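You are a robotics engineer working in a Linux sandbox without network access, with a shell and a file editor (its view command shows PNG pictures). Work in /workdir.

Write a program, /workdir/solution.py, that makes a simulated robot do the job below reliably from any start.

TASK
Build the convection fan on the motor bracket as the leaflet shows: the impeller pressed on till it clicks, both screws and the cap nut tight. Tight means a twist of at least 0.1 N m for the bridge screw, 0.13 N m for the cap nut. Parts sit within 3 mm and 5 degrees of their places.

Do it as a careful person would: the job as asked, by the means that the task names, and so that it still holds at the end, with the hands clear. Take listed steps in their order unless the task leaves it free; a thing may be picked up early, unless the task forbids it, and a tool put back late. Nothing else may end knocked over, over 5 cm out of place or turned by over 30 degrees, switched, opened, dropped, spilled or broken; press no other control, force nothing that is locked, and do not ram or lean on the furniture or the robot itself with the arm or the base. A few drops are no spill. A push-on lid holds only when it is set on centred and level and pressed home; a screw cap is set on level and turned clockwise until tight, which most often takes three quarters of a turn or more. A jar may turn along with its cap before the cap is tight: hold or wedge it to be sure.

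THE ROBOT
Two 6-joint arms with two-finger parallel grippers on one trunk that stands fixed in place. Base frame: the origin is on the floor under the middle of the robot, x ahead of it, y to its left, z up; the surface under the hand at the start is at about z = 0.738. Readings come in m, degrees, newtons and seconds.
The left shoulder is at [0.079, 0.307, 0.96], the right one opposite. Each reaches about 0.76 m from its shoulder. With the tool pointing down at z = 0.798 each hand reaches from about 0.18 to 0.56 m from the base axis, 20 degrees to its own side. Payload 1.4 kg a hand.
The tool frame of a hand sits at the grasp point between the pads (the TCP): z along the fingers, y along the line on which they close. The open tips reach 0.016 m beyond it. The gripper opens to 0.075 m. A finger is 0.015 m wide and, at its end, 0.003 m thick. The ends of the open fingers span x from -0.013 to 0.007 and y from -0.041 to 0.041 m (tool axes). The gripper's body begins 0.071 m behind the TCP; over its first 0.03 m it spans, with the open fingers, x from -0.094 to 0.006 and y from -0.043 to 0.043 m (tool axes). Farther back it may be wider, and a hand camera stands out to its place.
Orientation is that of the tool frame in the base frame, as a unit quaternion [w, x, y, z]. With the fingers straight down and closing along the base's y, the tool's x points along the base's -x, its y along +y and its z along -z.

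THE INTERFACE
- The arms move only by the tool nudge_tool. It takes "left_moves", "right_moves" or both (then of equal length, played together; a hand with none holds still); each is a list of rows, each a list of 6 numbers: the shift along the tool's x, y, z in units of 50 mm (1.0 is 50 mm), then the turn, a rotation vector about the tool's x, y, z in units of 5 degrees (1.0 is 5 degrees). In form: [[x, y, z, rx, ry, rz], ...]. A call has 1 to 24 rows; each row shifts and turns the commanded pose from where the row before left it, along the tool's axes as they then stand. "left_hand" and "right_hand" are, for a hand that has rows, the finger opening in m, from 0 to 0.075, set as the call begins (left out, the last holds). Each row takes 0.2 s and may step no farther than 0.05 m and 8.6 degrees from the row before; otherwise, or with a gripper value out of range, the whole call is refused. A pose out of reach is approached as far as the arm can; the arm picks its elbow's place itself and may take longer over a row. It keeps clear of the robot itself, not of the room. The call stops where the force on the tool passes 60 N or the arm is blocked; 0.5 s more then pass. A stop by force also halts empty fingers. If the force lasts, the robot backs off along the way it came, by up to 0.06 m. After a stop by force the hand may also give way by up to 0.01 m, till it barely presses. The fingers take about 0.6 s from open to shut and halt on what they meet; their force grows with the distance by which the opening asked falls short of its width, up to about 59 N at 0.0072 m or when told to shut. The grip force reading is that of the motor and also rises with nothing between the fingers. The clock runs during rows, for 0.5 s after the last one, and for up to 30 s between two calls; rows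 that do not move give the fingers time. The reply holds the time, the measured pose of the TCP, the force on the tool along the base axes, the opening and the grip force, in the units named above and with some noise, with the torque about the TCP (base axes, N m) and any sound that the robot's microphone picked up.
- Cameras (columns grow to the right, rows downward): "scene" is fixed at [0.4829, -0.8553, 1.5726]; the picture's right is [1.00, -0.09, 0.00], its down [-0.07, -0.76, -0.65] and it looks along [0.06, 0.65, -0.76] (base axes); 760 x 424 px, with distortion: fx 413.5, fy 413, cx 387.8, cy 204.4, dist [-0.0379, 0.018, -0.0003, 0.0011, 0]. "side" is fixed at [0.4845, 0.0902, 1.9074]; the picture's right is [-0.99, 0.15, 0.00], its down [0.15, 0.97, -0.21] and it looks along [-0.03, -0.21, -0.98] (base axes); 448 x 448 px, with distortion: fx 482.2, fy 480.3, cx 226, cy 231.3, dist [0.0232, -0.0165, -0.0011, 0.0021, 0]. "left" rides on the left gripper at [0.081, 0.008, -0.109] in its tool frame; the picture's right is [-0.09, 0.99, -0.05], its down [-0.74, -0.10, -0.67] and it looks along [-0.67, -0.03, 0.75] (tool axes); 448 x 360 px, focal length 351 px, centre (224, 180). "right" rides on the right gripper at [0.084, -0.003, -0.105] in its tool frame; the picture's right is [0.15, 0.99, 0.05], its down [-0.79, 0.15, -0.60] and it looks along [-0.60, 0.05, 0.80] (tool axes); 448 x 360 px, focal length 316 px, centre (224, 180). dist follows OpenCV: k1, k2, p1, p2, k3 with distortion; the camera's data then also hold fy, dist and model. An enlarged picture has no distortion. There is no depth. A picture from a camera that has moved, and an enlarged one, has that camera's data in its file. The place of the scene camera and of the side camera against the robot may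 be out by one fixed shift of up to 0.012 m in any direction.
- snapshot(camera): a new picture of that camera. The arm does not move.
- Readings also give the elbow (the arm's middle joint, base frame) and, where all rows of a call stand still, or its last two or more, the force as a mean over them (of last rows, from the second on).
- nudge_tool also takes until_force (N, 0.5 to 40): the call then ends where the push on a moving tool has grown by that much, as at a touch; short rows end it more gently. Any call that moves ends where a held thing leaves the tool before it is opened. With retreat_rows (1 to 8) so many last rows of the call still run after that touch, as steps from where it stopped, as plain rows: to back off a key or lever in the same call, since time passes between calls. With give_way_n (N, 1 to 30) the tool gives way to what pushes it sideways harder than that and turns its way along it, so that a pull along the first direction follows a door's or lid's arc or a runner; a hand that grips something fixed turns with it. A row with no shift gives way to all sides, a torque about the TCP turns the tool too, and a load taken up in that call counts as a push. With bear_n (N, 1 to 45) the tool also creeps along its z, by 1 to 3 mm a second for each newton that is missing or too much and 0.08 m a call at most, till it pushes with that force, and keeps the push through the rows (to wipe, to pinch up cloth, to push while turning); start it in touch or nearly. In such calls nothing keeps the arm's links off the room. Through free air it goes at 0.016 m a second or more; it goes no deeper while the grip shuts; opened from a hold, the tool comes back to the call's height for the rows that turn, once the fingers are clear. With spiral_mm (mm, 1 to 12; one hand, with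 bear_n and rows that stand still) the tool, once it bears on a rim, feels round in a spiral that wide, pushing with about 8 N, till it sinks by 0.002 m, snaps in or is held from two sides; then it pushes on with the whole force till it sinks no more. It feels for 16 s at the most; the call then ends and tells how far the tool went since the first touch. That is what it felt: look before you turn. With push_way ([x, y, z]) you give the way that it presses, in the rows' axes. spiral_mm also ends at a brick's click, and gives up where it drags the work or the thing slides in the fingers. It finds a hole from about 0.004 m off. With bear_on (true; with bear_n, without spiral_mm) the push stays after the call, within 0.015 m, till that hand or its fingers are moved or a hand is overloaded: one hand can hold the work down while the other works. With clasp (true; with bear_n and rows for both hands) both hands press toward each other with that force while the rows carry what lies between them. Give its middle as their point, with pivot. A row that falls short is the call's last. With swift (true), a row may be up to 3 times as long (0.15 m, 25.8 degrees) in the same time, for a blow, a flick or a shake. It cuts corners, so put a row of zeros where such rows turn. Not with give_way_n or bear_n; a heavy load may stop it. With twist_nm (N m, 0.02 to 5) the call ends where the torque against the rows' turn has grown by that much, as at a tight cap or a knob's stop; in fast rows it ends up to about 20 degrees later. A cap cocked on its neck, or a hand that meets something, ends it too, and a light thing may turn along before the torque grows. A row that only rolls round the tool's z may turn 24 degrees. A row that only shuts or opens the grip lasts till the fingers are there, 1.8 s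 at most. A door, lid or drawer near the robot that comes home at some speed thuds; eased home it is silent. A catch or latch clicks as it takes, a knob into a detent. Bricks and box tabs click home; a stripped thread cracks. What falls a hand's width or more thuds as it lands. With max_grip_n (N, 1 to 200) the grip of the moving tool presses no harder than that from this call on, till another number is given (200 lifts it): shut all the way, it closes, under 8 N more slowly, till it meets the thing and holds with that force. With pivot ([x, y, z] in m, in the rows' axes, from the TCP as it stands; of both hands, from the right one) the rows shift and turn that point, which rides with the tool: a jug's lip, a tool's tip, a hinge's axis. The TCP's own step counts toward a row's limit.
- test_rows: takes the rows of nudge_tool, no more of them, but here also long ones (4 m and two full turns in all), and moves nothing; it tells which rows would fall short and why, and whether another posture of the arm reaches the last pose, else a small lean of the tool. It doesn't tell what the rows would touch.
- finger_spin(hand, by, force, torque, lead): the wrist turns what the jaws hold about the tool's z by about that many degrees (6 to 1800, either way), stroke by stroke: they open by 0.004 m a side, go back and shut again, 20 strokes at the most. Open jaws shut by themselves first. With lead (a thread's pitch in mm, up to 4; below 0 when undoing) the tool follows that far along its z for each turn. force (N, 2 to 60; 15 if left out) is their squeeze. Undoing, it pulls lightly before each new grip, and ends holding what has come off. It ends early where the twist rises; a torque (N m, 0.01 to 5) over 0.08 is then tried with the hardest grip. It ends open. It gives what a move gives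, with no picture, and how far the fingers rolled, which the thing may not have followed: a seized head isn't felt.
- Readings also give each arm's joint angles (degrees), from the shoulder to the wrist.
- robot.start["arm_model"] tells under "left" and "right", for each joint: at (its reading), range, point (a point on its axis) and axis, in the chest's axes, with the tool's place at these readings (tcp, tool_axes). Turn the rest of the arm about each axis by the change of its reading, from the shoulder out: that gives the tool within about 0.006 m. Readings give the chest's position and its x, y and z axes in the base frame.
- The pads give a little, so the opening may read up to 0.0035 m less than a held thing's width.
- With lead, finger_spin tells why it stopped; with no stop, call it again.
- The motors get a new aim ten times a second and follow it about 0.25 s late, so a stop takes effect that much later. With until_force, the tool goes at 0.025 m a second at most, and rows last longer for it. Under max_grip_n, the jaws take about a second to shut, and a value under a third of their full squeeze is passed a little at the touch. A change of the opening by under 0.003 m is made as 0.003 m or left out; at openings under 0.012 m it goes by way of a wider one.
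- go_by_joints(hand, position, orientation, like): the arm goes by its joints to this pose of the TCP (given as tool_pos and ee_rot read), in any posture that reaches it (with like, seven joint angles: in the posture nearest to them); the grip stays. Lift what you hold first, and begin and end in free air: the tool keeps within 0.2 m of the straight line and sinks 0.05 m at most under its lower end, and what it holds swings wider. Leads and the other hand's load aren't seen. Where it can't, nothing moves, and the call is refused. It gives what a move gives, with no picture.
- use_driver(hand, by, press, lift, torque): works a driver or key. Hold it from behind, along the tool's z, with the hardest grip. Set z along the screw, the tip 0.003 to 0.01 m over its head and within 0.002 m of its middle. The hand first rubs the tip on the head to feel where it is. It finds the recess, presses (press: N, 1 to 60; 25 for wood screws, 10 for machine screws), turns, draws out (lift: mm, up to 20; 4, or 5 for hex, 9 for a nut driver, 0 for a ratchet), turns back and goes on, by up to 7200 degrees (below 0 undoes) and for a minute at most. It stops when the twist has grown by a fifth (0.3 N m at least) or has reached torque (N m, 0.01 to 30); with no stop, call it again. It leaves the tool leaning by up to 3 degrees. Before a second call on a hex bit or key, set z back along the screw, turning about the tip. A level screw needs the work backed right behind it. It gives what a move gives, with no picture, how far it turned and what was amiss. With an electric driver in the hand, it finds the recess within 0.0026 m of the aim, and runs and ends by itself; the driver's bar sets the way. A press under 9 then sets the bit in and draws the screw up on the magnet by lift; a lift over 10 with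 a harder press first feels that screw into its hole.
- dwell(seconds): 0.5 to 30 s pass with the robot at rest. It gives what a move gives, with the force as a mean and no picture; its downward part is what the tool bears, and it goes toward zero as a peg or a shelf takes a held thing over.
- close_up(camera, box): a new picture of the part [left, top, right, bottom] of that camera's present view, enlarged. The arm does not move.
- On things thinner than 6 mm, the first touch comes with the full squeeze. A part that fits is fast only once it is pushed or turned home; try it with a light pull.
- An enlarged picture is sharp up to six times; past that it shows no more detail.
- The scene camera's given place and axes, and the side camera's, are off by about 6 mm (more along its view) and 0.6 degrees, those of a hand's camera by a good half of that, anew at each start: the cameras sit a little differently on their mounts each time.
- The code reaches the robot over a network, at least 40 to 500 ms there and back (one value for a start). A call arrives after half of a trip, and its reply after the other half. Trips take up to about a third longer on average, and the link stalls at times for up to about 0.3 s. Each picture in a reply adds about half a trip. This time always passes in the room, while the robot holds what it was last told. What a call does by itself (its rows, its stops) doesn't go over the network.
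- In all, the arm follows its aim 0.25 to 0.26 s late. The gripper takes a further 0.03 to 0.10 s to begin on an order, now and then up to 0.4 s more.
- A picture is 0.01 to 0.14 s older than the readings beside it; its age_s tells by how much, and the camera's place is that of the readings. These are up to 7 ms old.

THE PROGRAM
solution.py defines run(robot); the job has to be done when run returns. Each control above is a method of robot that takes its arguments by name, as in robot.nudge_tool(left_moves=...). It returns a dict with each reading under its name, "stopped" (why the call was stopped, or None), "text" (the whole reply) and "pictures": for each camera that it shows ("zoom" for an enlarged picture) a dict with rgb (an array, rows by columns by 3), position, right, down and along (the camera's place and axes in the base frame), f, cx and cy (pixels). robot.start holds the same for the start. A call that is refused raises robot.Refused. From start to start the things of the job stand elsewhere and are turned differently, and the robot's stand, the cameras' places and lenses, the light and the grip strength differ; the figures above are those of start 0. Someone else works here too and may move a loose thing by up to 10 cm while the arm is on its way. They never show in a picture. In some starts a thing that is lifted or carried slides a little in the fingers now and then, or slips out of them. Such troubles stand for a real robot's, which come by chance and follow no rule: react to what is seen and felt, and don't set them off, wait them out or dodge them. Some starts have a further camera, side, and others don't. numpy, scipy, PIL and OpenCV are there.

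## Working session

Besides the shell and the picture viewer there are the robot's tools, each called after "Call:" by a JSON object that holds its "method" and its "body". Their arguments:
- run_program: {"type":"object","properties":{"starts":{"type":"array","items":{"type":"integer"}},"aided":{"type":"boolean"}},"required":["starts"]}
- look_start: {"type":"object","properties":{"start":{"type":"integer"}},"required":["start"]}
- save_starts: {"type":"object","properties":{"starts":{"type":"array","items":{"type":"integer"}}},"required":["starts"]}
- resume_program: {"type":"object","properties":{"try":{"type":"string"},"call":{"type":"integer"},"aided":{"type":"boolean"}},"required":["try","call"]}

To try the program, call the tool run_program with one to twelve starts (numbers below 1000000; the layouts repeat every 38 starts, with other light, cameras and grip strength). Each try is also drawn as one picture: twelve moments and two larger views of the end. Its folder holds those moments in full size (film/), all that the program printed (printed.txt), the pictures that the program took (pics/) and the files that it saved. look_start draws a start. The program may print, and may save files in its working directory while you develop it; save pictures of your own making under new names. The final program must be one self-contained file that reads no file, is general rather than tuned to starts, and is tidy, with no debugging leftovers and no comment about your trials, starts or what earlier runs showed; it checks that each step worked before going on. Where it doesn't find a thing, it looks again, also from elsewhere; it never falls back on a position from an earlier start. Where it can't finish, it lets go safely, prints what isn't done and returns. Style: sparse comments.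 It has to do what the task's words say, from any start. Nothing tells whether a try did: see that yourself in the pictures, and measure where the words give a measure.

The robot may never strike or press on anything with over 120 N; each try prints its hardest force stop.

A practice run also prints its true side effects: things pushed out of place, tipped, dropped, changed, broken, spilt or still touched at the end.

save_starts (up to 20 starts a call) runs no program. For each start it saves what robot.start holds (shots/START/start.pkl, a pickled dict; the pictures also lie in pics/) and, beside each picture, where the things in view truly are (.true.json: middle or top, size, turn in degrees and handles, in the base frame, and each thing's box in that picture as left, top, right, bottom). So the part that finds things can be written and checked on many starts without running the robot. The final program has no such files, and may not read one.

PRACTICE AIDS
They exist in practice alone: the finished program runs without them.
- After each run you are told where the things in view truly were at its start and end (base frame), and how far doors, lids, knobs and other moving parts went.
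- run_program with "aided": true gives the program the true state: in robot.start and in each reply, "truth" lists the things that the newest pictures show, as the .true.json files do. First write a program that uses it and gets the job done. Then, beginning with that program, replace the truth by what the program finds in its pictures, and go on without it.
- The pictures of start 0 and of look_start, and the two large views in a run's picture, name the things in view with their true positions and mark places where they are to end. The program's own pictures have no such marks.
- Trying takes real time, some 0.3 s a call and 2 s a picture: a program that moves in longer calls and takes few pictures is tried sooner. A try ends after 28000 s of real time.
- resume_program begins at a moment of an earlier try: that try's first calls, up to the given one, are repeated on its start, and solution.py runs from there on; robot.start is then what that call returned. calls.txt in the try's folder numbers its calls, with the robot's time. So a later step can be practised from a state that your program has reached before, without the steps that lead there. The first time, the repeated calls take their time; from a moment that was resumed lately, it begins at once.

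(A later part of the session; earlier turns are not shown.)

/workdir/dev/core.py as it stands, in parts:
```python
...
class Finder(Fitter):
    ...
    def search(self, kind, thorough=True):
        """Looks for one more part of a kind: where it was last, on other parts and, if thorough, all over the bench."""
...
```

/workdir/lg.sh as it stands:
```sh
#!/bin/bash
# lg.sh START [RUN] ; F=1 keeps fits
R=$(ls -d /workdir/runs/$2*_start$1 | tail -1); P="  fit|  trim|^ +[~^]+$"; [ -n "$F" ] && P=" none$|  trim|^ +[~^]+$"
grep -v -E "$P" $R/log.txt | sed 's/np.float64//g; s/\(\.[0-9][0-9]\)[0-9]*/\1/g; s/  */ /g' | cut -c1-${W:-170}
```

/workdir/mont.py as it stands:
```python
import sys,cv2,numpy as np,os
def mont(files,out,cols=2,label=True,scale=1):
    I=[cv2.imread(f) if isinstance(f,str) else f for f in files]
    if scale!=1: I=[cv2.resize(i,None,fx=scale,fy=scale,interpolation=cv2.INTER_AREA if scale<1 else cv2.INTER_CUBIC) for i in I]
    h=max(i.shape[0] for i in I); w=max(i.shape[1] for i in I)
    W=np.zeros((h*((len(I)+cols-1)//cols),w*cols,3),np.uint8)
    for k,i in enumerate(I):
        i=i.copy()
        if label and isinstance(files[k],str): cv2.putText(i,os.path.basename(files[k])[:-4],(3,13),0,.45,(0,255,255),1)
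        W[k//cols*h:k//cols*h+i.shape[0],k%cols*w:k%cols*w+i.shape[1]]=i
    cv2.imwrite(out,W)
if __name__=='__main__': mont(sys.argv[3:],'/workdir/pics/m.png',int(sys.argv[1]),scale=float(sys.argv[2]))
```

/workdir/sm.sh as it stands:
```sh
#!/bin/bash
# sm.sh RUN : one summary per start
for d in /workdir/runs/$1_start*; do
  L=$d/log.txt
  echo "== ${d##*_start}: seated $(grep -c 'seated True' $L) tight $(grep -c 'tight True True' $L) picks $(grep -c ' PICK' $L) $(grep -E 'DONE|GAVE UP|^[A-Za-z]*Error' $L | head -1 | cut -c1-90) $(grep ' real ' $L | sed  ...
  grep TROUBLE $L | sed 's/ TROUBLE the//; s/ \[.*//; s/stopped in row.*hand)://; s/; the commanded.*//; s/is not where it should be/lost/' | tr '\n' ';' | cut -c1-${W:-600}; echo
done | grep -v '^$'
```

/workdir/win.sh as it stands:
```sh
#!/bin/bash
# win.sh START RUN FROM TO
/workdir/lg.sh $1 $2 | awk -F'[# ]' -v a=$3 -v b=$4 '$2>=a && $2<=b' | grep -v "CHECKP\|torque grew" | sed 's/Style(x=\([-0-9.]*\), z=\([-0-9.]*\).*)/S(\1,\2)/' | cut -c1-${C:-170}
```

Call:
{"method": "run_program", "body": {"starts": [58,62,66,69,40,41,42,43,44,45,46,54], "aided": true}}

```text
start 58: the program ran to its end; ended at 2565 s after 1484 calls; force stops 0; side effects: none; picture: runs/044_start58/film.png
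truly, at the start (base frame, m): motor bracket middle [0.477, 0.016, 0.762], turned -75.0 degrees; long spacer middle [0.322, -0.066, 0.741], turned 5.0 degrees; short spacer middle [0.557, 0.03, 0.739], turned -80.0 degrees; long spacer middle [0.307, 0.092, 0.741], turned -149.0 degrees; short spacer middle [0.356, -0.146, 0.739], turned -102.0 degrees; motor rotor middle [0.387, -0.065, 0.793], turned -59.0 degrees; motor stator middle [0.385, 0.174, 0.748], turned -134.0 degrees; thrust bush middle [0.473, 0.147, 0.738], turned -158.0 degrees; bearing bridge middle [0.454, -0.137, 0.738], turned -110.0 degrees; cooling disc middle [0.375, 0.001, 0.739], turned -102.0 degrees; shaft collar middle [0.384, -0.284, 0.739], turned 90.0 degrees; fiber washer middle [0.537, -0.168, 0.747], turned 113.0 degrees; bridge screw middle [0.605, 0.085, 0.737], turned 159.0 degrees; bridge screw middle [0.3, 0.132, 0.737], turned -131.0 degrees; fan impeller middle [0.593, -0.33, 0.742], turned 37.0 degrees; cap nut middle [0.408, -0.344, 0.742], turned -144.0 degrees
truly, at the end (base frame, m): motor bracket middle [0.369, 0.039, 0.762], turned -162.0 degrees; long spacer middle [0.394, 0.047, 0.748], turned -40.0 degrees; short spacer middle [0.345, 0.031, 0.781], turned -88.0 degrees; long spacer middle [0.344, 0.031, 0.748], turned 173.0 degrees; short spacer middle [0.393, 0.046, 0.782], turned -73.0 degrees; motor rotor middle [0.369, 0.039, 0.8], turned -100.0 degrees; motor stator middle [0.353, 0.034, 0.77], turned -162.0 degrees; thrust bush middle [0.369, 0.039, 0.781], turned 138.0 degrees; bearing bridge middle [0.369, 0.039, 0.792], turned -162.0 degrees; cooling disc middle [0.369, 0.039, 0.812], turned -53.0 degrees; shaft collar middle [0.369, 0.039, 0.824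], turned 130.0 degrees; fiber washer middle [0.369, 0.039, 0.847], turned 15.0 degrees; bridge screw middle [0.393, 0.047, 0.792], turned 80.0 degrees; bridge screw middle [0.344, 0.03, 0.792], turned 39.0 degrees; fan impeller middle [0.369, 0.039, 0.84], turned -24.0 degrees; cap nut middle [0.369, 0.039, 0.857], turned -114.0 degrees

start 62: the program ran to its end; ended at 887 s after 417 calls; force stops 0; side effects: none; picture: runs/044_start62/film.png
truly, at the start (base frame, m): motor bracket middle [0.658, 0.049, 0.774], turned -66.0 degrees; long spacer middle [0.661, -0.078, 0.753], turned -179.0 degrees; short spacer middle [0.417, 0.201, 0.751], turned 79.0 degrees; long spacer middle [0.562, 0.3, 0.753], turned 79.0 degrees; short spacer middle [0.694, -0.331, 0.751], turned 94.0 degrees; motor rotor middle [0.419, 0.04, 0.805], turned 137.0 degrees; motor stator middle [0.571, 0.201, 0.76], turned -69.0 degrees; thrust bush middle [0.546, 0.032, 0.751], turned -91.0 degrees; bearing bridge middle [0.501, 0.032, 0.75], turned -50.0 degrees; cooling disc middle [0.455, -0.024, 0.751], turned -2.0 degrees; shaft collar middle [0.53, 0.382, 0.751], turned 129.0 degrees; fiber washer middle [0.497, 0.141, 0.761], turned -126.0 degrees; bridge screw middle [0.459, 0.086, 0.749], turned 62.0 degrees; bridge screw middle [0.689, 0.299, 0.749], turned 60.0 degrees; fan impeller middle [0.556, -0.213, 0.754], turned -36.0 degrees; cap nut middle [0.584, -0.373, 0.754], turned 122.0 degrees
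truly, at the end (base frame, m): motor bracket middle [0.405, 0.199, 0.774], turned -87.0 degrees; long spacer middle [0.661, -0.078, 0.753], turned -179.0 degrees; short spacer middle [0.392, 0.329, 0.751], turned 91.0 degrees; long spacer middle [0.562, 0.3, 0.753], turned 79.0 degrees; short spacer middle [0.694, -0.331, 0.751], turned 94.0 degrees; motor rotor middle [0.419, 0.04, 0.805], turned 137.0 degrees; motor stator middle [0.571, 0.201, 0.76], turned -69.0 degrees; thrust bush middle [0.546, 0.032, 0.751], turned -91.0 degrees; bearing bridge middle [0.501, 0.032, 0.75], turned -50.0 degrees; cooling disc middle [0.455, -0.024, 0.751], turned -2.0 degrees; shaft collar middle [0.53, 0.382, 0.751], turned 129.0 degrees; fiber washer middle [0.497, 0.141, 0.761], turned -126.0 degrees; bridge screw middle [0.459, 0.086, 0.749], turned 62.0 degrees; bridge screw middle [0.684, 0.302, 0.749], turned 13.0 degrees; fan impeller middle [0.556, -0.213, 0.754], turned -36.0 degrees; cap nut middle [0.584, -0.373, 0.754], turned 122.0 degrees
GAVE UP the screw is not where it should be

start 66: the program ran to its end; ended at 2291 s after 1279 calls; force stops 0; side effects: none; picture: runs/044_start66/film.png
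truly, at the start (base frame, m): motor bracket middle [0.62, 0.01, 0.76], turned 109.0 degrees; long spacer middle [0.442, -0.153, 0.739], turned -87.0 degrees; short spacer middle [0.419, -0.08, 0.737], turned 99.0 degrees; long spacer middle [0.436, -0.11, 0.739], turned 148.0 degrees; short spacer middle [0.416, -0.172, 0.737], turned -152.0 degrees; motor rotor middle [0.377, 0.183, 0.791], turned -59.0 degrees; motor stator middle [0.49, 0.148, 0.746], turned 41.0 degrees; thrust bush middle [0.507, -0.03, 0.736], turned 148.0 degrees; bearing bridge middle [0.394, 0.321, 0.736], turned -60.0 degrees; cooling disc middle [0.471, 0.025, 0.737], turned 168.0 degrees; shaft collar middle [0.504, -0.068, 0.737], turned 170.0 degrees; fiber washer middle [0.505, -0.127, 0.745], turned -102.0 degrees; bridge screw middle [0.766, 0.225, 0.735], turned -8.0 degrees; bridge screw middle [0.459, 0.221, 0.735], turned -91.0 degrees; fan impeller middle [0.58, -0.277, 0.74], turned -39.0 degrees; cap nut middle [0.709, -0.09, 0.74], turned -55.0 degrees
truly, at the end (base frame, m): motor bracket middle [0.419, 0.107, 0.76], turned 51.0 degrees; long spacer middle [0.434, 0.127, 0.746], turned -61.0 degrees; short spacer middle [0.403, 0.087, 0.78], turned 114.0 degrees; long spacer middle [0.402, 0.087, 0.746], turned 168.0 degrees; short spacer middle [0.436, 0.126, 0.779], turned -117.0 degrees; motor rotor middle [0.419, 0.106, 0.798], turned -97.0 degrees; motor stator middle [0.43, 0.119, 0.768], turned 50.0 degrees; thrust bush middle [0.419, 0.106, 0.779], turned 149.0 degrees; bearing bridge middle [0.419, 0.106, 0.79], turned 50.0 degrees; cooling disc middle [0.419, 0.107, 0.81], turned 171.0 degrees; shaft collar middle [0.419, 0.107, 0.822], turned 177.0 degrees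; fiber washer middle [0.418, 0.106, 0.844], turned -146.0 degrees; bridge screw middle [0.435, 0.127, 0.79], turned -109.0 degrees; bridge screw middle [0.402, 0.087, 0.79], turned -89.0 degrees; fan impeller middle [0.419, 0.106, 0.837], turned -29.0 degrees; cap nut middle [0.419, 0.106, 0.855], turned -74.0 degrees

start 69: the program ran to its end; ended at 2297 s after 1256 calls; force stops 0; side effects: none; picture: runs/044_start69/film.png
truly, at the start (base frame, m): motor bracket middle [0.509, -0.004, 0.772], turned 170.0 degrees; long spacer middle [0.319, -0.108, 0.751], turned -20.0 degrees; short spacer middle [0.338, -0.032, 0.749], turned 6.0 degrees; long spacer middle [0.298, -0.07, 0.751], turned -131.0 degrees; short spacer middle [0.407, -0.163, 0.749], turned -172.0 degrees; motor rotor middle [0.319, 0.182, 0.803], turned -38.0 degrees; motor stator middle [0.33, 0.12, 0.758], turned 30.0 degrees; thrust bush middle [0.464, 0.352, 0.748], turned 148.0 degrees; bearing bridge middle [0.27, 0.212, 0.748], turned -99.0 degrees; cooling disc middle [0.468, -0.229, 0.749], turned -73.0 degrees; shaft collar middle [0.478, -0.298, 0.749], turned 120.0 degrees; fiber washer middle [0.613, -0.175, 0.758], turned 89.0 degrees; bridge screw middle [0.412, 0.386, 0.747], turned 135.0 degrees; bridge screw middle [0.343, 0.071, 0.747], turned -33.0 degrees; fan impeller middle [0.608, -0.31, 0.752], turned -156.0 degrees; cap nut middle [0.512, -0.152, 0.752], turned -72.0 degrees
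truly, at the end (base frame, m): motor bracket middle [0.354, -0.02, 0.772], turned 133.0 degrees; long spacer middle [0.372, -0.039, 0.758], turned 21.0 degrees; short spacer middle [0.371, -0.04, 0.792], turned -23.0 degrees; long spacer middle [0.337, -0.001, 0.758], turned -122.0 degrees; short spacer middle [0.336, -0.002, 0.791], turned 125.0 degrees; motor rotor middle [0.354, -0.021, 0.81], turned -83.0 degrees; motor stator middle [0.343, -0.009, 0.78], turned 132.0 degrees; thrust bush middle [0.354, -0.021, 0.791], turned 58.0 degrees; bearing bridge middle [0.355, -0.02, 0.802], turned -49.0 degrees; cooling disc middle [0.354, -0.021, 0.822], turned -58.0 degrees; shaft collar middle [0.354, -0.021, 0.834], turned 136.0 degrees; fiber washer middle [0.354, -0.02, 0.856], turned 108.0 degrees; bridge screw middle [0.336, -0.001, 0.802], turned 156.0 degrees; bridge screw middle [0.372, -0.039, 0.802], turned -176.0 degrees; fan impeller middle [0.354, -0.021, 0.849], turned -79.0 degrees; cap nut middle [0.354, -0.021, 0.867], turned -79.0 degrees

start 40: the program ran to its end; ended at 2992 s after 1658 calls; force stops 0; side effects: none; picture: runs/044_start40/film.png
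truly, at the start (base frame, m): motor bracket middle [0.49, -0.184, 0.77], turned -100.0 degrees; long spacer middle [0.617, -0.285, 0.749], turned -29.0 degrees; short spacer middle [0.386, 0.085, 0.747], turned 161.0 degrees; long spacer middle [0.314, -0.286, 0.749], turned -164.0 degrees; short spacer middle [0.43, -0.357, 0.747], turned -119.0 degrees; motor rotor middle [0.595, -0.101, 0.801], turned 76.0 degrees; motor stator middle [0.515, 0.025, 0.756], turned 47.0 degrees; thrust bush middle [0.343, -0.203, 0.747], turned -100.0 degrees; bearing bridge middle [0.379, -0.137, 0.746], turned -44.0 degrees; cooling disc middle [0.595, -0.225, 0.747], turned -77.0 degrees; shaft collar middle [0.539, -0.444, 0.747], turned -22.0 degrees; fiber washer middle [0.567, -0.375, 0.756], turned 30.0 degrees; bridge screw middle [0.407, 0.005, 0.746], turned 43.0 degrees; bridge screw middle [0.631, 0.208, 0.746], turned 31.0 degrees; fan impeller middle [0.492, -0.575, 0.75], turned 93.0 degrees; cap nut middle [0.355, -0.3, 0.75], turned 153.0 degrees
truly, at the end (base frame, m): motor bracket middle [0.402, -0.114, 0.77], turned -62.0 degrees; long spacer middle [0.415, -0.137, 0.756], turned -70.0 degrees; short spacer middle [0.414, -0.138, 0.79], turned -129.0 degrees; long spacer middle [0.39, -0.092, 0.756], turned -42.0 degrees; short spacer middle [0.39, -0.092, 0.79], turned -24.0 degrees; motor rotor middle [0.402, -0.114, 0.808], turned 56.0 degrees; motor stator middle [0.41, -0.129, 0.779], turned -61.0 degrees; thrust bush middle [0.402, -0.114, 0.79], turned -113.0 degrees; bearing bridge middle [0.402, -0.114, 0.8], turned -62.0 degrees; cooling disc middle [0.402, -0.114, 0.82], turned -94.0 degrees; shaft collar middle [0.401, -0.114, 0.832],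 turned 15.0 degrees; fiber washer middle [0.402, -0.114, 0.855], turned 72.0 degrees; bridge screw middle [0.39, -0.091, 0.801], turned -34.0 degrees; bridge screw middle [0.414, -0.137, 0.801], turned -92.0 degrees; fan impeller middle [0.402, -0.114, 0.848], turned 69.0 degrees; cap nut middle [0.402, -0.114, 0.866], turned 174.0 degrees

start 41: the program ran to its end; ended at 1769 s after 1199 calls; force stops 0; side effects: none; picture: runs/044_start41/film.png
truly, at the start (base frame, m): motor bracket middle [0.495, -0.158, 0.765], turned 21.0 degrees; long spacer middle [0.339, -0.292, 0.744], turned -108.0 degrees; short spacer middle [0.603, 0.25, 0.742], turned -43.0 degrees; long spacer middle [0.443, -0.32, 0.744], turned 149.0 degrees; short spacer middle [0.348, -0.115, 0.742], turned -149.0 degrees; motor rotor middle [0.564, -0.338, 0.796], turned 142.0 degrees; motor stator middle [0.456, 0.006, 0.751], turned 174.0 degrees; thrust bush middle [0.471, 0.074, 0.742], turned 174.0 degrees; bearing bridge middle [0.324, -0.208, 0.741], turned -29.0 degrees; cooling disc middle [0.321, -0.35, 0.742], turned -53.0 degrees; shaft collar middle [0.248, -0.306, 0.742], turned 117.0 degrees; fiber washer middle [0.497, -0.311, 0.75], turned 84.0 degrees; bridge screw middle [0.299, -0.115, 0.74], turned 31.0 degrees; bridge screw middle [0.52, 0.123, 0.74], turned 110.0 degrees; fan impeller middle [0.466, -0.486, 0.745], turned -53.0 degrees; cap nut middle [0.301, -0.087, 0.745], turned 114.0 degrees
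truly, at the end (base frame, m): motor bracket middle [0.356, 0.014, 0.765], turned 66.0 degrees; long spacer middle [0.345, -0.009, 0.751], turned -48.0 degrees; short spacer middle [0.603, 0.25, 0.742], turned -43.0 degrees; long spacer middle [0.366, 0.037, 0.751], turned -137.0 degrees; short spacer middle [0.348, -0.115, 0.742], turned -149.0 degrees; motor rotor middle [0.355, 0.014, 0.803], turned -145.0 degrees; motor stator middle [0.528, 0.242, 0.757], turned 87.0 degrees; thrust bush middle [0.471, 0.074, 0.742], turned 174.0 degrees; bearing bridge middle [0.324, -0.208, 0.741], turned -29.0 degrees; cooling disc middle [0.321, -0.35, 0.742], turned -53.0 degrees; shaft collar middle [0.248, -0.306, 0.742], turned 117.0 degrees; fiber washer middle [0.497, -0.311, 0.75], turned 84.0 degrees; bridge screw middle [0.299, -0.115, 0.74], turned 31.0 degrees; bridge screw middle [0.52, 0.123, 0.74], turned 110.0 degrees; fan impeller middle [0.466, -0.486, 0.745], turned -53.0 degrees; cap nut middle [0.301, -0.087, 0.745], turned 114.0 degrees
GAVE UP the stator is not where it should be

start 42: the program ran to its end; ended at 1986 s after 1181 calls; force stops 0; side effects: none; picture: runs/044_start42/film.png
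truly, at the start (base frame, m): motor bracket middle [0.55, -0.086, 0.764], turned -33.0 degrees; long spacer middle [0.454, 0.259, 0.743], turned -4.0 degrees; short spacer middle [0.478, -0.157, 0.741], turned 40.0 degrees; long spacer middle [0.46, 0.21, 0.743], turned -82.0 degrees; short spacer middle [0.304, -0.344, 0.741], turned 42.0 degrees; motor rotor middle [0.526, 0.177, 0.795], turned 103.0 degrees; motor stator middle [0.435, 0.328, 0.75], turned -15.0 degrees; thrust bush middle [0.372, 0.141, 0.741], turned 114.0 degrees; bearing bridge middle [0.383, 0.081, 0.74], turned 93.0 degrees; cooling disc middle [0.364, -0.007, 0.741], turned -5.0 degrees; shaft collar middle [0.31, -0.223, 0.741], turned -117.0 degrees; fiber washer middle [0.561, -0.242, 0.751], turned 44.0 degrees; bridge screw middle [0.416, 0.179, 0.74], turned 169.0 degrees; bridge screw middle [0.621, 0.05, 0.74], turned 50.0 degrees; fan impeller middle [0.519, -0.377, 0.744], turned 141.0 degrees; cap nut middle [0.414, -0.106, 0.744], turned -93.0 degrees
truly, at the end (base frame, m): motor bracket middle [0.383, -0.134, 0.764], turned -63.0 degrees; long spacer middle [0.372, -0.112, 0.75], turned -52.0 degrees; short spacer middle [0.371, -0.112, 0.784], turned 80.0 degrees; long spacer middle [0.395, -0.157, 0.75], turned -129.0 degrees; short spacer middle [0.394, -0.158, 0.784], turned 58.0 degrees; motor rotor middle [0.383, -0.134, 0.802], turned 37.0 degrees; motor stator middle [0.39, -0.15, 0.773], turned -63.0 degrees; thrust bush middle [0.383, -0.135, 0.784], turned 67.0 degrees; bearing bridge middle [0.382, -0.134, 0.794], turned 117.0 degrees; cooling disc middle [0.383, -0.134, 0.814], turned -23.0 degrees; shaft collar middle [0.383, -0.134, 0.826], turned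 -111.0 degrees; fiber washer middle [0.383, -0.134, 0.849], turned 18.0 degrees; bridge screw middle [0.371, -0.111, 0.795], turned -164.0 degrees; bridge screw middle [0.395, -0.158, 0.795], turned -84.0 degrees; fan impeller middle [0.383, -0.134, 0.842], turned 149.0 degrees; cap nut middle [0.383, -0.134, 0.86], turned -98.0 degrees

start 43: the program ran to its end; ended at 2120 s after 1294 calls; force stops 0; side effects: none; picture: runs/044_start43/film.png
truly, at the start (base frame, m): motor bracket middle [0.524, -0.02, 0.769], turned 173.0 degrees; long spacer middle [0.329, -0.099, 0.748], turned 17.0 degrees; short spacer middle [0.455, 0.245, 0.746], turned 118.0 degrees; long spacer middle [0.382, 0.024, 0.748], turned 166.0 degrees; short spacer middle [0.56, -0.202, 0.746], turned 73.0 degrees; motor rotor middle [0.316, 0.03, 0.8], turned -81.0 degrees; motor stator middle [0.454, 0.412, 0.755], turned -13.0 degrees; thrust bush middle [0.49, 0.216, 0.745], turned -61.0 degrees; bearing bridge middle [0.383, -0.191, 0.745], turned 10.0 degrees; cooling disc middle [0.378, -0.078, 0.746], turned -90.0 degrees; shaft collar middle [0.385, -0.151, 0.746], turned -99.0 degrees; fiber washer middle [0.367, -0.326, 0.754], turned -105.0 degrees; bridge screw middle [0.466, 0.126, 0.744], turned 105.0 degrees; bridge screw middle [0.503, 0.284, 0.744], turned 67.0 degrees; fan impeller middle [0.553, -0.325, 0.749], turned 155.0 degrees; cap nut middle [0.473, -0.167, 0.749], turned -172.0 degrees
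truly, at the end (base frame, m): motor bracket middle [0.387, 0.142, 0.769], turned -176.0 degrees; long spacer middle [0.362, 0.141, 0.755], turned -63.0 degrees; short spacer middle [0.413, 0.144, 0.789], turned 47.0 degrees; long spacer middle [0.414, 0.144, 0.755], turned 48.0 degrees; short spacer middle [0.361, 0.141, 0.788], turned 56.0 degrees; motor rotor middle [0.388, 0.142, 0.807], turned -131.0 degrees; motor stator middle [0.372, 0.141, 0.777], turned -175.0 degrees; thrust bush middle [0.388, 0.142, 0.788], turned -144.0 degrees; bearing bridge middle [0.388, 0.143, 0.799], turned 4.0 degrees; cooling disc middle [0.388, 0.142, 0.819], turned -121.0 degrees; shaft collar middle [0.388, 0.142, 0.831], turned -83.0 degrees; fiber washer middle [0.388, 0.142, 0.853], turned -48.0 degrees; bridge screw middle [0.362, 0.14, 0.799], turned 22.0 degrees; bridge screw middle [0.413, 0.144, 0.799], turned -49.0 degrees; fan impeller middle [0.388, 0.142, 0.846], turned -146.0 degrees; cap nut middle [0.382, -0.07, 0.753], turned 27.0 degrees
GAVE UP the nut is not where it should be

start 44: the program ran to its end; ended at 3358 s after 2383 calls; force stops 0; side effects: cf screw1 is still touched; picture: runs/044_start44/film.png
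truly, at the start (base frame, m): motor bracket middle [0.564, -0.226, 0.759], turned -114.0 degrees; long spacer middle [0.555, -0.379, 0.738], turned -109.0 degrees; long spacer middle [0.446, -0.613, 0.738], turned -119.0 degrees; short spacer middle [0.529, -0.033, 0.736], turned 158.0 degrees; motor rotor middle [0.405, -0.279, 0.79], turned 22.0 degrees; motor stator middle [0.472, 0.019, 0.745], turned 2.0 degrees; thrust bush middle [0.359, -0.361, 0.735], turned -58.0 degrees; bearing bridge middle [0.382, -0.218, 0.735], turned -9.0 degrees; cooling disc middle [0.375, -0.48, 0.736], turned 147.0 degrees; shaft collar middle [0.574, -0.065, 0.736], turned -102.0 degrees; fiber washer middle [0.474, 0.129, 0.746], turned -120.0 degrees; bridge screw middle [0.501, -0.086, 0.734], turned -29.0 degrees; fan impeller middle [0.499, -0.48, 0.739], turned -32.0 degrees; cap nut middle [0.461, -0.198, 0.739], turned -119.0 degrees; washer rest middle [0.474, 0.129, 0.737], turned -124.0 degrees; return box right lid wing middle [0.59, 0.52, 0.732], turned to 0.0 degrees (shut 90.0, open 0.0)
truly, at the end (base frame, m): motor bracket middle [0.417, -0.096, 0.759], turned -80.0 degrees; long spacer middle [0.42, -0.122, 0.745], turned -55.0 degrees; long spacer middle [0.412, -0.071, 0.745], turned -22.0 degrees; short spacer middle [0.421, -0.123, 0.779], turned -149.0 degrees; motor rotor middle [0.416, -0.096, 0.797], turned 24.0 degrees; motor stator middle [0.419, -0.113, 0.767], turned -80.0 degrees; bearing bridge middle [0.417, -0.096, 0.789], turned 101.0 degrees; cooling disc middle [0.375, -0.48, 0.736], turned 147.0 degrees; shaft collar middle [0.574, -0.065, 0.736], turned -102.0 degrees; fiber washer middle [0.474, 0.129, 0.746], turned -120.0 degrees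; bridge screw middle [0.412, -0.071, 0.789], turned -174.0 degrees; bridge screw middle [0.415, -0.117, 0.881], turned -145.0 degrees; fan impeller middle [0.499, -0.48, 0.739], turned -32.0 degrees; cap nut middle [0.461, -0.198, 0.739], turned -119.0 degrees; rotor block middle [0.633, -0.023, 0.74], turned -81.0 degrees; washer rest middle [0.474, 0.129, 0.737], turned -124.0 degrees
truly, parts that move: return box right lid wing turns from 90 (shut) to 0 (open) degrees: 0 at the start, 0 to 0 on the way, 0 at the end; way bar (green end pushed in: it drives in; red: o slides from -5 (shut) to 5 (open) mm: 5 at the start, 5 to 5 on the way, 5 at the end; return box right back ear turns from 90 (shut) to 0 (open) degrees: 0 at the start, 0 to 0 on the way, 0 at the end; return box lid flap turns from 90 (shut) to 0 (open) degrees: 0 at the start, 0 to 0 on the way, 0 at the end; return box lid turns from 90 (shut) to 0 (open) degrees: 0 at the start, 0 to 0 on the way, 0 at the end
GAVE UP there is no place to set the screw down
EXC File "solution.py", line 2667, in finish
    return self.put_aside(self.carrier())
           ~~~~~~~~~~~~~~^^^^^^^^^^^^^^^^
  File "solution.py", line 2487, in put_aside
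    raise Trouble(f'there is no place to set the {thing.kind} down')
<run_path>.Trouble: there is no place to set the screw down

start 45: the program ran to its end; ended at 2127 s after 1296 calls; force stops 0; side effects: none; picture: runs/044_start45/film.png
truly, at the start (base frame, m): motor bracket middle [0.65, -0.097, 0.777], turned 68.0 degrees; long spacer middle [0.381, -0.134, 0.756], turned 178.0 degrees; short spacer middle [0.474, -0.228, 0.754], turned 140.0 degrees; long spacer middle [0.477, 0.001, 0.756], turned 55.0 degrees; short spacer middle [0.372, -0.257, 0.754], turned 16.0 degrees; motor rotor middle [0.729, 0.117, 0.807], turned 14.0 degrees; motor stator middle [0.509, 0.14, 0.762], turned 86.0 degrees; thrust bush middle [0.604, 0.038, 0.753], turned 171.0 degrees; bearing bridge middle [0.44, 0.081, 0.752], turned 106.0 degrees; cooling disc middle [0.421, -0.084, 0.754], turned -172.0 degrees; shaft collar middle [0.368, -0.098, 0.754], turned -54.0 degrees; fiber washer middle [0.557, -0.029, 0.764], turned 107.0 degrees; bridge screw middle [0.479, 0.271, 0.752], turned -88.0 degrees; bridge screw middle [0.679, 0.268, 0.752], turned 135.0 degrees; fan impeller middle [0.55, -0.403, 0.757], turned 116.0 degrees; cap nut middle [0.582, -0.267, 0.756], turned 112.0 degrees
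truly, at the end (base frame, m): motor bracket middle [0.418, -0.115, 0.777], turned 116.0 degrees; long spacer middle [0.428, -0.138, 0.763], turned 71.0 degrees; short spacer middle [0.43, -0.138, 0.796], turned 129.0 degrees; long spacer middle [0.406, -0.091, 0.763], turned 26.0 degrees; short spacer middle [0.407, -0.091, 0.796], turned -58.0 degrees; motor rotor middle [0.418, -0.116, 0.814], turned -66.0 degrees; motor stator middle [0.411, -0.101, 0.785], turned 116.0 degrees; thrust bush middle [0.418, -0.115, 0.796], turned 110.0 degrees; bearing bridge middle [0.418, -0.116, 0.807], turned 115.0 degrees; cooling disc middle [0.418, -0.116, 0.827], turned 156.0 degrees; shaft collar middle [0.418, -0.116, 0.839], turned -79.0 degrees; fiber washer middle [0.418, -0.116, 0.861], turned 101.0 degrees; bridge screw middle [0.429, -0.139, 0.807], turned -132.0 degrees; fan impeller middle [0.418, -0.116, 0.854], turned -157.0 degrees; cap nut middle [0.418, -0.116, 0.872], turned -127.0 degrees; burnt element middle [0.342, -0.774, 0.762], turned -102.0 degrees

start 46: the program ran to its end; ended at 2291 s after 1330 calls; force stops 1, the hardest at 61 N; side effects: none; picture: runs/044_start46/film.png
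truly, at the start (base frame, m): motor bracket middle [0.553, 0.092, 0.777], turned 169.0 degrees; long spacer middle [0.645, -0.028, 0.756], turned 98.0 degrees; short spacer middle [0.408, -0.101, 0.754], turned 8.0 degrees; long spacer middle [0.413, 0.085, 0.756], turned -65.0 degrees; short spacer middle [0.695, -0.12, 0.754], turned -17.0 degrees; motor rotor middle [0.374, 0.175, 0.808], turned -105.0 degrees; motor stator middle [0.43, 0.468, 0.763], turned 13.0 degrees; thrust bush middle [0.438, 0.136, 0.754], turned 40.0 degrees; bearing bridge middle [0.546, -0.158, 0.753], turned 131.0 degrees; cooling disc middle [0.529, -0.012, 0.754], turned 107.0 degrees; shaft collar middle [0.537, -0.277, 0.754], turned -89.0 degrees; fiber washer middle [0.477, 0.228, 0.764], turned -50.0 degrees; bridge screw middle [0.339, 0.236, 0.752], turned -158.0 degrees; bridge screw middle [0.537, 0.223, 0.752], turned -179.0 degrees; fan impeller middle [0.684, -0.299, 0.757], turned 95.0 degrees; cap nut middle [0.423, -0.158, 0.757], turned -108.0 degrees
truly, at the end (base frame, m): motor bracket middle [0.412, 0.085, 0.777], turned -131.0 degrees; long spacer middle [0.396, 0.066, 0.763], turned 126.0 degrees; short spacer middle [0.43, 0.104, 0.797], turned 159.0 degrees; long spacer middle [0.43, 0.104, 0.763], turned 17.0 degrees; short spacer middle [0.395, 0.066, 0.797], turned 93.0 degrees; motor rotor middle [0.412, 0.085, 0.815], turned -135.0 degrees; motor stator middle [0.401, 0.073, 0.785], turned -131.0 degrees; thrust bush middle [0.412, 0.085, 0.797], turned 22.0 degrees; bearing bridge middle [0.412, 0.085, 0.807], turned -131.0 degrees; cooling disc middle [0.412, 0.085, 0.827], turned 87.0 degrees; shaft collar middle [0.412, 0.085, 0.839], turned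 -60.0 degrees; fiber washer middle [0.412, 0.085, 0.862], turned -83.0 degrees; bridge screw middle [0.43, 0.105, 0.808], turned 165.0 degrees; bridge screw middle [0.395, 0.065, 0.807], turned -134.0 degrees; fan impeller middle [0.412, 0.085, 0.855], turned 92.0 degrees; cap nut middle [0.412, 0.085, 0.872], turned -119.0 degrees

start 54: the program ran to its end; ended at 2754 s after 1625 calls; force stops 0; side effects: none; picture: runs/044_start54/film.png
truly, at the start (base frame, m): motor bracket middle [0.561, 0.029, 0.76], turned -77.0 degrees; long spacer middle [0.691, -0.096, 0.739], turned -31.0 degrees; short spacer middle [0.431, 0.181, 0.737], turned -46.0 degrees; long spacer middle [0.421, 0.007, 0.739], turned -23.0 degrees; short spacer middle [0.47, 0.29, 0.737], turned -75.0 degrees; motor rotor middle [0.406, 0.078, 0.791], turned -33.0 degrees; motor stator middle [0.511, 0.186, 0.746], turned -53.0 degrees; thrust bush middle [0.353, 0.339, 0.736], turned -179.0 degrees; bearing bridge middle [0.377, 0.251, 0.736], turned -14.0 degrees; cooling disc middle [0.472, -0.055, 0.737], turned -168.0 degrees; shaft collar middle [0.716, -0.019, 0.737], turned 136.0 degrees; fiber washer middle [0.585, -0.13, 0.746], turned -116.0 degrees; bridge screw middle [0.383, 0.057, 0.735], turned -73.0 degrees; bridge screw middle [0.408, 0.344, 0.735], turned -5.0 degrees; fan impeller middle [0.524, -0.293, 0.74], turned -146.0 degrees; cap nut middle [0.339, 0.137, 0.74], turned 179.0 degrees
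truly, at the end (base frame, m): motor bracket middle [0.413, -0.164, 0.76], turned -67.0 degrees; long spacer middle [0.423, -0.188, 0.746], turned -89.0 degrees; short spacer middle [0.423, -0.188, 0.78], turned -10.0 degrees; long spacer middle [0.403, -0.141, 0.746], turned -8.0 degrees; short spacer middle [0.403, -0.141, 0.78], turned -163.0 degrees; motor rotor middle [0.413, -0.163, 0.798], turned -133.0 degrees; motor stator middle [0.419, -0.179, 0.768], turned -66.0 degrees; bearing bridge middle [0.413, -0.164, 0.79], turned -67.0 degrees; cooling disc middle [0.413, -0.163, 0.81], turned 137.0 degrees; shaft collar middle [0.413, -0.164, 0.822], turned 103.0 degrees; fiber washer middle [0.413, -0.163, 0.845], turned -166.0 degrees; bridge screw middle [0.403, -0.14, 0.79], turned 144.0 degrees; bridge screw middle [0.423, -0.188, 0.79], turned -138.0 degrees; fan impeller middle [0.413, -0.163, 0.838], turned -157.0 degrees; cap nut middle [0.413, -0.163, 0.855], turned 128.0 degrees; screw block middle [0.472, 0.383, 0.766], turned -48.0 degrees
```

```bash
cd /workdir; ./sm.sh 044 | cut -c1-900; grep -l "NO SIDE" runs/044*/log.txt
```

```text
== 40: seated 15 tight 3 picks 21 #1655 DONE #1658 real 6194 cpu 156 MB 277
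#799 screw lost;#865 screw does not go in far enough;#908 screw does not go in far enough;#1136 collar has moved;
== 41: seated 3 tight 0 picks 12 #1196 GAVE UP the stator is not where it should be Traceback (most recent call last): #1199 real 1772 cpu 358 MB 246
#274 long spacer does not go on;#373 left arm was stopped:  the held thing left the tool;#462 stator lost;#555 stator lost;#837 stator is not to be found;#908 stator lost;#1003 stator lost;#1095 stator lost;#1188 stator has moved;#1196 stator lost;
== 42: seated 15 tight 3 picks 19 #1178 DONE #1181 real 4034 cpu 139 MB 270
#154 nut lost;
== 43: seated 14 tight 2 picks 27 #1291 GAVE UP the nut is not where it should be Traceback (most recent call last): #1294 real 4033 cpu 214 MB 246
#637 screw is not tight yet;#695 screw lost;#1046 disc does not go on;#1227 left arm was stopped:  the held thing left the tool;#1238 nut lost;#1245 nut lost;#1251 nut lost;#1263 nut lost;#1274 nut lost;#1286 nut has moved;#1291 nut lost;
== 44: seated 9 tight 1 picks 22 #2368 GAVE UP there is no place to set the screw down Traceback (most recent call last): #2383 real 4186 cpu 431 MB 287
#260 long spacer has moved;#355 short spacer has moved;#505 screw has moved;#775 screw is not home;#782 screw cannot be made out between the fingers;#795 grip on the screw missed;#807 grip on the screw missed;#813 screw lost;#1030 screw lost;#1477 screw is not to be found;#1823 screw is not to be found;#2177 screw is not to be found;#2205 screw lost;#2333 screw does not go in far enough;#2348 screw has slid in the fingers;#2352re is no place to set the screw down;#2356re is no place to set the screw down;#2359re is no place to set the screw down;#2362re is no place to set the screw down;#2365r
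== 45: seated 15 tight 3 picks 19 #1293 DONE #1296 real 4470 cpu 121 MB 271
#1061 impeller does not go on;
== 46: seated 15 tight 3 picks 22 #1327 DONE #1330 real 4593 cpu 153 MB 242
#860 disc cannot be made out between the fingers;#867 disc lost;#1000 left arm was stopped:  the force on the tool passed its limit at 61 N (the readings are from after the stop);#1117 nut does not go in far enough;
== 54: seated 15 tight 3 picks 20 #1622 DONE #1625 real 5186 cpu 194 MB 250
#285 left arm was stopped:  the held thing left the tool;#1065 screw does not go in far enough;#1342 fan is not in sight;
== 58: seated 15 tight 3 picks 22 #1481 DONE #1484 real 5030 cpu 198 MB 275
#450 short spacer does not go on;#513 short spacer does not go on;#860 screw is not tight yet;#1214 impeller has moved;#1230 right arm was stopped:  the held thing left the tool;#1243 impeller has moved;
== 62: seated 0 tight 0 picks 2 #414 GAVE UP the screw is not where it should be Traceback (most recent call last): #417 real 846 cpu 135 MB 253
#192 screw lost;#240 screw lost;#298 screw lost;#329 screw lost;#357 screw lost;#414 screw lost;
== 66: seated 15 tight 3 picks 19 #1276 DONE #1279 real 3856 cpu 199 MB 248
#177 left arm cannot reach that far;
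== 69: seated 15 tight 3 picks 20 #1253 DONE #1256 real 4436 cpu 186 MB 271
#225 long spacer has slid in the fingers;#974 impeller has moved;
runs/044_start43/log.txt
runs/044_start54/log.txt
runs/044_start66/log.txt
```

```bash
cd /workdir; ./win.sh 62 044 160 300 | grep -v -E "cand|confirm" | cut -c1-200| head -24; echo; F=1 ./win.sh 43 044 1225 1252 | grep -E "nut|PLAN" | grep -v cand | cut -c1-160
```

```text
#160 lower [ 1.26 -0.95 -0.12] [-0.1, -0.7, -5.3] [([401, 200, 775], -87.0, 1)]
#161 lower [ 5.96 -1.04 0.15] [-0.5, 0.9, -2.7] [([405, 199, 775], -88.0, 1)]
#165 site 5.77 [(5.77), inf] [0.4 0.2] -87.29 left False
#167 prepare impeller [(0.01), (0.01)]
#167 prepare screw [14.0, 14.0]
#167 DRAW screw left [30. 39. 90.] [-0. -0. 0.] [-30.31 -17.5 0. ] 12.24 [([459, 86, 749], 62.0, 76), ([689, 299, 749], 60.0, 76)]
#183 draw [-3.65 7.18 9.15] [-3.4, 0.7, 2.5] [([459, 86, 749], 62.0, 76), ([688, 299, 750], 51.0, 77)]
#184 drawn [-37.73 -7.87 2.41] [4.1, -0.5, -0.6] [([459, 86, 749], 62.0, 76), ([689, 300, 749], 58.0, 76)]
#192 TROUBLE the screw is not where it should be [([459, 86, 749], 62.0, 76), ([689, 300, 749], 58.0, 76)]
#194 SEARCH screw [array([0.67, 0.29, 0.75])] False [([459, 86, 749], 62.0, 76), ([689, 300, 749], 58.0, 76)]
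#207 FOUND screw [685.69 302.16 745.73] 0.2 None [([459, 86, 749], 62.0, 76), ([689, 300, 749], 58.0, 76)]
#207 prepare nut [(0.01), (0.01)]
#207 prepare stator [(0.37), (0.37)]
#207 prepare screw [14.0, 14.0]
#207 DRAW screw left [40. 50. 60.] [-0. -0. 0.] [-24.75 -24.75 0. ] 13.96 [([459, 86, 749], 62.0, 76), ([689, 300, 749], 58.0, 76)]
#214 draw [-0.39 7.87 14.42] [-3.7, 0.8, 1.7] [([459, 86, 749], 62.0, 76), ([689, 300, 750], 65.0, 76)]
#215 drawn [-30.09 -13.16 5.09] [4.1, -0.7, -0.5] [([459, 86, 749], 62.0, 76), ([689, 300, 749], 57.0, 76)]
#217 shifted screw False
#217 prepare screw [14.0, 14.0]
#217 DRAW screw left [30. 50. 60.] [-0. -0. 0.] [-30.31 -17.5 0. ] 11.69 [([459, 86, 749], 62.0, 76), ([689, 300, 749], 57.0, 76)]
#231 draw [-2.98 7.99 10.77] [-3.8, 1.5, 2.2] [([459, 86, 749], 62.0, 76), ([690, 301, 749], 58.0, 75)]
#232 drawn [-35.5 -8.81 4.92] [3.4, -1.1, -0.7] [([459, 86, 749], 62.0, 76), ([688, 300, 749], 35.0, 76)]
#240 TROUBLE the screw is not where it should be [([459, 86, 749], 62.0, 76), ([688, 300, 749], 35.0, 76)]
#242 SEARCH screw [array([0.67, 0.29, 0.75])] False [([459, 86, 749], 62.0, 76), ([688, 300, 749], 35.0, 76)]

#1233 SEARCH nut [array([ 0.33, -0.03, 0.88])] False [([382, -70, 753], 27.0, 85)]
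#1236 fit left nut score 0.27 n 90 share 1.00 strain 2.0 d [ 0.16 -0.51 0.38] [-0.21 0.62 8.77]
#1236 confirm left nut [380.38 -76.18 737.58] 0.27 1.00 90 1.00 0.00 True
#1236 fit left nut score 0.65 n 122 share 1.00 strain 16.0 d [10.24 -4.73 2.26] [ 4.32 -1.51 128.59]
#1236 confirm left nut [383.27 -79.29 752.45] 0.65 1.00 122 1.00 0.00 True
#1236 fit left nut score 0.24 n 119 share 1.00 strain 2.4 d [ 1.71 -1.22 -0.69] [-0.99 -0.81 0.89]
#1236 confirm left nut [379.68 -76.33 751.8 ] 0.24 1.00 119 0.98 0.00 True
#1236 FOUND nut [381.43 -78.15 755.89] 0.0 None [([382, -70, 753], 27.0, 85)]
#1236 PLAN nut 10.68
#1236 halfway nut 10 1.51 8.68
#1236 PICK nut [385.17 -82.84 755.86] left tilt 53.0 room 8.50 cost 0.69 S(0,7) q [-48.36 40.48 32.82 -37
#1238 fit left nut score 0.36 n 88 share 1.00 strain 3.2 d [-0.76 0.05 -3.66] [ 0.12 0.16 -0.02]
#1238 fit left nut score 0.40 n 89 share 1.00 strain 2.1 d [-2.52 2.08 -3.09] [ 0.07 0.09 -1.51]
#1238 TROUBLE the nut is not where it should be [([382, -70, 753], 27.0, 85)]
#1239 SEARCH nut [array([ 0.38, -0.08, 0.76])] False [([382, -70, 753], 27.0, 85)]
#1243 fit left nut score 0.25 n 99 share 1.00 strain 4.9 d [ 3.3 -0.8 -2.39] [ 1.5 0.29 -17.88]
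#1243 confirm left nut [377.97 -84.02 734.8 ] 0.25 1.00 99 0.77 0.00 True
#1243 fit left nut score 0.60 n 155 share 1.00 strain 7.2 d [16.24 -2.4 -1.15] [ -0.32 -0.05 130.26]
#1243 confirm left nut [387.86 -83.44 749.04] 0.60 1.00 155 0.90 0.00 True
#1243 fit left nut score 0.16 n 139 share 1.00 strain 3.5 d [ 3.98 -1.43 -2.25] [ 0.04 -0.08 -11.6 ]
#1243 confirm left nut [378.48 -83.55 750.25] 0.16 1.00 139 0.58 0.00 True
#1243 FOUND nut [384.41 -77.65 750.69] -0.0 None [([382, -70, 753], 27.0, 85)]
#1243 PLAN nut inf
#1243 halfway nut 10 4.70 inf
#1243 PICK nut [388.29 -82.23 750.69] left tilt 53.0 room 3.30 cost 3.90 S(0,7) q [-48.72 41.66 32.31 -38
#1245 fit left nut score 0.30 n 84 share 1.00 strain 4.6 d [-2.84 -1.32 0.77] [-0.02 0.02 -0.19]
#1245 fit left nut score 0.37 n 84 share 1.00 strain 1.3 d [-5.05 1.42 1.52] [ 0. 0.05 -0.72]
#1245 TROUBLE the nut is not where it should be [([382, -70, 753], 27.0, 85)]
#1246 SEARCH nut [array([ 0.38, -0.08, 0.75])] False [([382, -70, 753], 27.0, 85)]
#1249 fit left nut score 0.20 n 102 share 1.00 strain 3.8 d [ 2.83 -2.86 1.32] [ 0.86 0.73 15.21]
#1249 confirm left nut [383.24 -77.79 738.52] 0.20 1.00 102 0.75 0.00 True
#1249 fit left nut score 0.73 n 103 share 1.00 strain 13.1 d [11.95 -6.23 2.37] [ 3.54 -1.44 128.1 ]
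#1249 confirm left nut [383.81 -83.49 752.56] 0.73 1.00 103 1.00 0.00 True
#1249 fit left nut score 0.16 n 122 share 1.00 strain 1.8 d [ 2.44 -2.64 -0.43] [ 0.01 0.07 18.19]
#1249 confirm left nut [379.91 -78.74 752.06] 0.16 1.00 122 0.56 0.00 True
#1249 FOUND nut [385.34 -84.6 756.44] 0.0 None [([382, -70, 753], 27.0, 85)]
#1249 PLAN nut inf
#1249 halfway nut 10 5.48 inf
#1249 PICK nut [389. -89.35 756.42] left tilt 53.0 room 9.05 cost 4.69 S(0,7) q [-48.36 41.52 31.16 -35.3
#1251 fit left nut score 0.35 n 84 share 1.00 strain 1.0 d [-1.27 0.18 1.44] [ 0.06 0.05 -0.04]
#1251 fit left nut score 0.37 n 84 share 1.00 strain 1.4 d [-2.86 2.45 2.03] [-0.01 0.08 -0.22]
#1251 TROUBLE the nut is not where it should be [([382, -70, 753], 27.0, 85)]
#1252 SEARCH nut [array([ 0.39, -0.08, 0.76])] False [([382, -70, 753], 27.0, 85)]
```

```bash
cd /workdir; F=1 ./win.sh 41 044 350 560 | grep -E "stator|PLAN|TROUBLE" | grep -v -E "cand" | awk '!/fit .* score 0\.[0-3]/' | awk '!/confirm .*\] 0\.[0-4]/' | cut -c1-160 | head -50
```

```text
#358 PLAN stator 1.11
#358 PICK stator [451.36 323.85 733.45] left tilt -9.0 room 10.00 cost 0.51 S(16,13) q [ 16.6 45.49 5.73 41.01
#361 fit left stator score 0.56 n 398 share 0.88 strain 1.9 d [ 0.9 -0.31 -0.49] [-0.22 -0.17 0.18]
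#361 fit left stator score 0.56 n 398 share 0.88 strain 1.0 d [ 0.89 -0.28 -0.56] [-0.2 -0.1 0.22]
#364 fit left stator score 0.53 n 448 share 0.92 strain 0.6 d [ 0.13 0.08 -0.1 ] [-0.11 -0.07 0. ]
#364 fit left stator score 0.54 n 448 share 0.92 strain 0.5 d [ 0.13 0.11 -0.18] [-0.11 -0.06 0.01]
#370 MOUNT stator left short 0.0 q [-31.18 38.96 12.08 37.13 11.57 -97.78]
#373 TROUBLE the left arm was stopped: stopped in row 13 (left hand): the held thing left the tool; the commanded pose is now the measured one []
#378 SEARCH stator [array([0.45, 0.17, 0.92])] False [([528, 242, 757], 87.0, 162)]
#392 SEARCH stator [array([0.45, 0.17, 0.92])] True [([528, 242, 757], 87.0, 162)]
#424 fit side stator score 0.49 n 584 share 1.00 strain 75.0 d [ 23.56 -20.75 4.18] [-6.46 -6.68 87.37]
#436 fit left stator score 0.44 n 579 share 1.00 strain 12.0 d [ 5.8 -16.87 4.25] [-2.82 -0.3 85.8 ]
#455 fit left stator score 0.42 n 309 share 0.60 strain 12.0 d [ 4.68 -20.57 -0.81] [-1.85 -1.77 90.81]
#460 fit left stator score 0.63 n 521 share 1.00 strain 27.2 d [ 7.99 -9.75 4.1 ] [-4.9 -1.22 86.54]
#460 confirm left stator [528.16 223.01 737.52] 0.63 1.00 521 0.19 0.00 True
#460 FOUND stator [519.99 242.08 746.7 ] 1.0 None [([528, 242, 757], 87.0, 162)]
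#460 PLAN stator 1.26
#460 PICK stator [519.26 226.05 732.24] left tilt -9.0 room 6.29 cost 0.65 S(16,13) q [ 2.86 55.57 -13.44 47.4
#462 TROUBLE the stator is not where it should be [([528, 242, 757], 87.0, 162)]
#464 SEARCH stator [array([0.52, 0.24, 0.75])] False [([528, 242, 757], 87.0, 162)]
#468 fit left stator score 0.48 n 502 share 1.00 strain 12.6 d [ 27.77 -20.73 0.49] [-2.54 0.64 86.3 ]
#484 SEARCH stator [array([0.52, 0.24, 0.75])] True [([528, 242, 757], 87.0, 162)]
#499 fit side stator score 0.48 n 585 share 1.00 strain 72.9 d [ 28.61 -21.53 4.89] [-6.02 -6.53 87.48]
#511 fit scene stator score 0.46 n 146 share 0.25 strain 24.7 d [ 0.82 -17.48 0.26] [-3.44 -2.27 91.77]
#517 fit side stator score 0.49 n 583 share 1.00 strain 66.9 d [ 21.99 -20.87 4.71] [-6.15 -6.25 87.37]
#529 fit left stator score 0.43 n 580 share 1.00 strain 17.2 d [ 1.67 -14.84 3.81] [-3.07 -0.58 85.64]
#530 fit left stator score 0.51 n 185 share 0.39 strain 66.5 d [ 9.07 -24.28 2.14] [ 4.48 -4.17 2.64]
#530 confirm left stator [638.01 -33.76 735.55] 0.51 0.39 185 0.33 0.00 True
#552 fit left stator score 0.65 n 517 share 1.00 strain 23.9 d [ 7.31 -11.33 2.61] [-4.68 -1.16 86.53]
#552 confirm left stator [526.51 222.83 736.02] 0.65 1.00 517 0.19 0.00 True
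#552 FOUND stator [518.39 241.28 745.16] 1.0 None [([528, 242, 757], 87.0, 162)]
#552 PLAN stator 2.91
#552 PICK stator [517.63 225.27 730.7 ] left tilt 8.0 room 4.71 cost 0.84 S(16,13) q [ -8.55 54.72 -15.05 49.3
#555 fit left stator score 0.41 n 429 share 1.00 strain 13.1 d [ 5.02 -6.17 5.4 ] [-0.07 -0.41 -0.24]
#555 TROUBLE the stator is not where it should be [([528, 242, 757], 87.0, 162)]
#557 SEARCH stator [array([0.52, 0.24, 0.75])] False [([528, 242, 757], 87.0, 162)]
```

```bash
cd /workdir; cat > dev/slips.py <<'EOF'
import sys,glob,re
for f in sorted(glob.glob('/workdir/runs/0[345]*_start*/log.txt')):
    L=[l.replace('np.float64','') for l in open(f)]; last=None
    for i,l in enumerate(L):
        w=l.split()
        if len(w)<2: continue
        if w[1]=='PICK': kind=' '.join(w[2:4]) if w[3]=='spacer' else w[2]
        if w[1]=='width': last=int(w[0][1:])
        if 'REPLY' in l and 'left the tool' in l and last:
            n=int(w[0][1:]); s=next((m for m in L[i:i+80] if ' SEARCH ' in m),None)
            if s: print(f.split('/')[3],kind,'call+',n-last,re.search(r'row \d+',l)[0],re.sub(r'\s+',' ',s[s.index('[array')+7:])[:110])
EOF
python3 dev/slips.py; python3 mont.py 4 0.8 runs/044_start43/f1236.jpg runs/044_start43/f1238.jpg runs/044_start43/f1249.jpg runs/044_start43/f1251.jpg
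```

```text
036_start1 short spacer call+ 1 row 9 [ 0.26, -0.26, 0.77])] [([262, -259, 742], -147.0, 90), ([355, -53, 742], -111.0, 90)] 
037_start4 impeller call+ 2 row 8 [ 0.54, -0.36, 0.88])] False [([527, -377, 744], 145.0, 0)] 
037_start8 impeller call+ 1 row 7 [0.44, 0.49, 0.78])] False [([446, 488, 757], -173.0, 0)] 
038_start1 short spacer call+ 2 row 8 [ 0.4 , -0.28, 0.8 ])] False [([263, -265, 741], -142.0, 0), ([409, -317, 742], 105.0, 90)] 
038_start10 stator call+ 3 row 5 [0.7 , 0.05, 0.97])] False [([630, 61, 751], -71.0, 0)] 
038_start19 bracket call+ 1 row 8 [ 0.48, -0. , 0.84])] False [([464, 3, 770], -4.0, 0)] 
039_start19 stator call+ 2 row 6 [0.4 , 0.16, 0.91])] False [([412, 172, 756], -179.0, 0)] 
039_start7 impeller call+ 1 row 8 [ 0.56, -0.4 , 0.8 ])] False [([555, -404, 757], 118.0, 0)] 
040_start16 stator call+ 2 row 6 [0.53, 0.19, 0.92])] False [([518, 184, 746], -54.0, 0)] 
040_start16 impeller call+ 1 row 6 [ 0.52, -0.29, 0.76])] False [([527, -293, 740], -154.0, 0)] 
040_start19 impeller call+ 2 row 6 [ 0.49, -0.32, 0.89])] False [([496, -323, 750], 59.0, 0)] 
040_start7 bracket call+ 3 row 9 [ 0.48, -0.08, 0.88])] False [([540, -100, 784], 99.0, 6)] 
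040_start7 long spacer call+ 1 row 9 [0.47, 0.01, 0.78])] False [([435, -130, 763], 95.0, 0), ([480, 19, 755], -11.0, 90)] 
041_start20 bridge call+ 1 row 7 [ 0.46, -0.14, 0.76])] False [([460, -142, 738], -108.0, 0)] 
041_start29 stator call+ 1 row 9 [0.43, 0.18, 0.8 ])] False [([423, 192, 762], -74.0, 0)] 
044_start41 stator call+ 2 row 13 [0.45, 0.17, 0.92])] False [([528, 242, 757], 87.0, 162)] 
044_start43 nut call+ 2 row 7 [ 0.33, -0.03, 0.88])] False [([382, -70, 753], 27.0, 85)] 
044_start54 bracket call+ 1 row 10 [0.6 , 0.01, 0.85])] False [([576, 17, 760], -83.0, 0)] 
044_start58 impeller call+ 2 row 5 [ 0.61, -0.32, 0.87])] False [([591, -329, 742], 33.0, 0)] 
```

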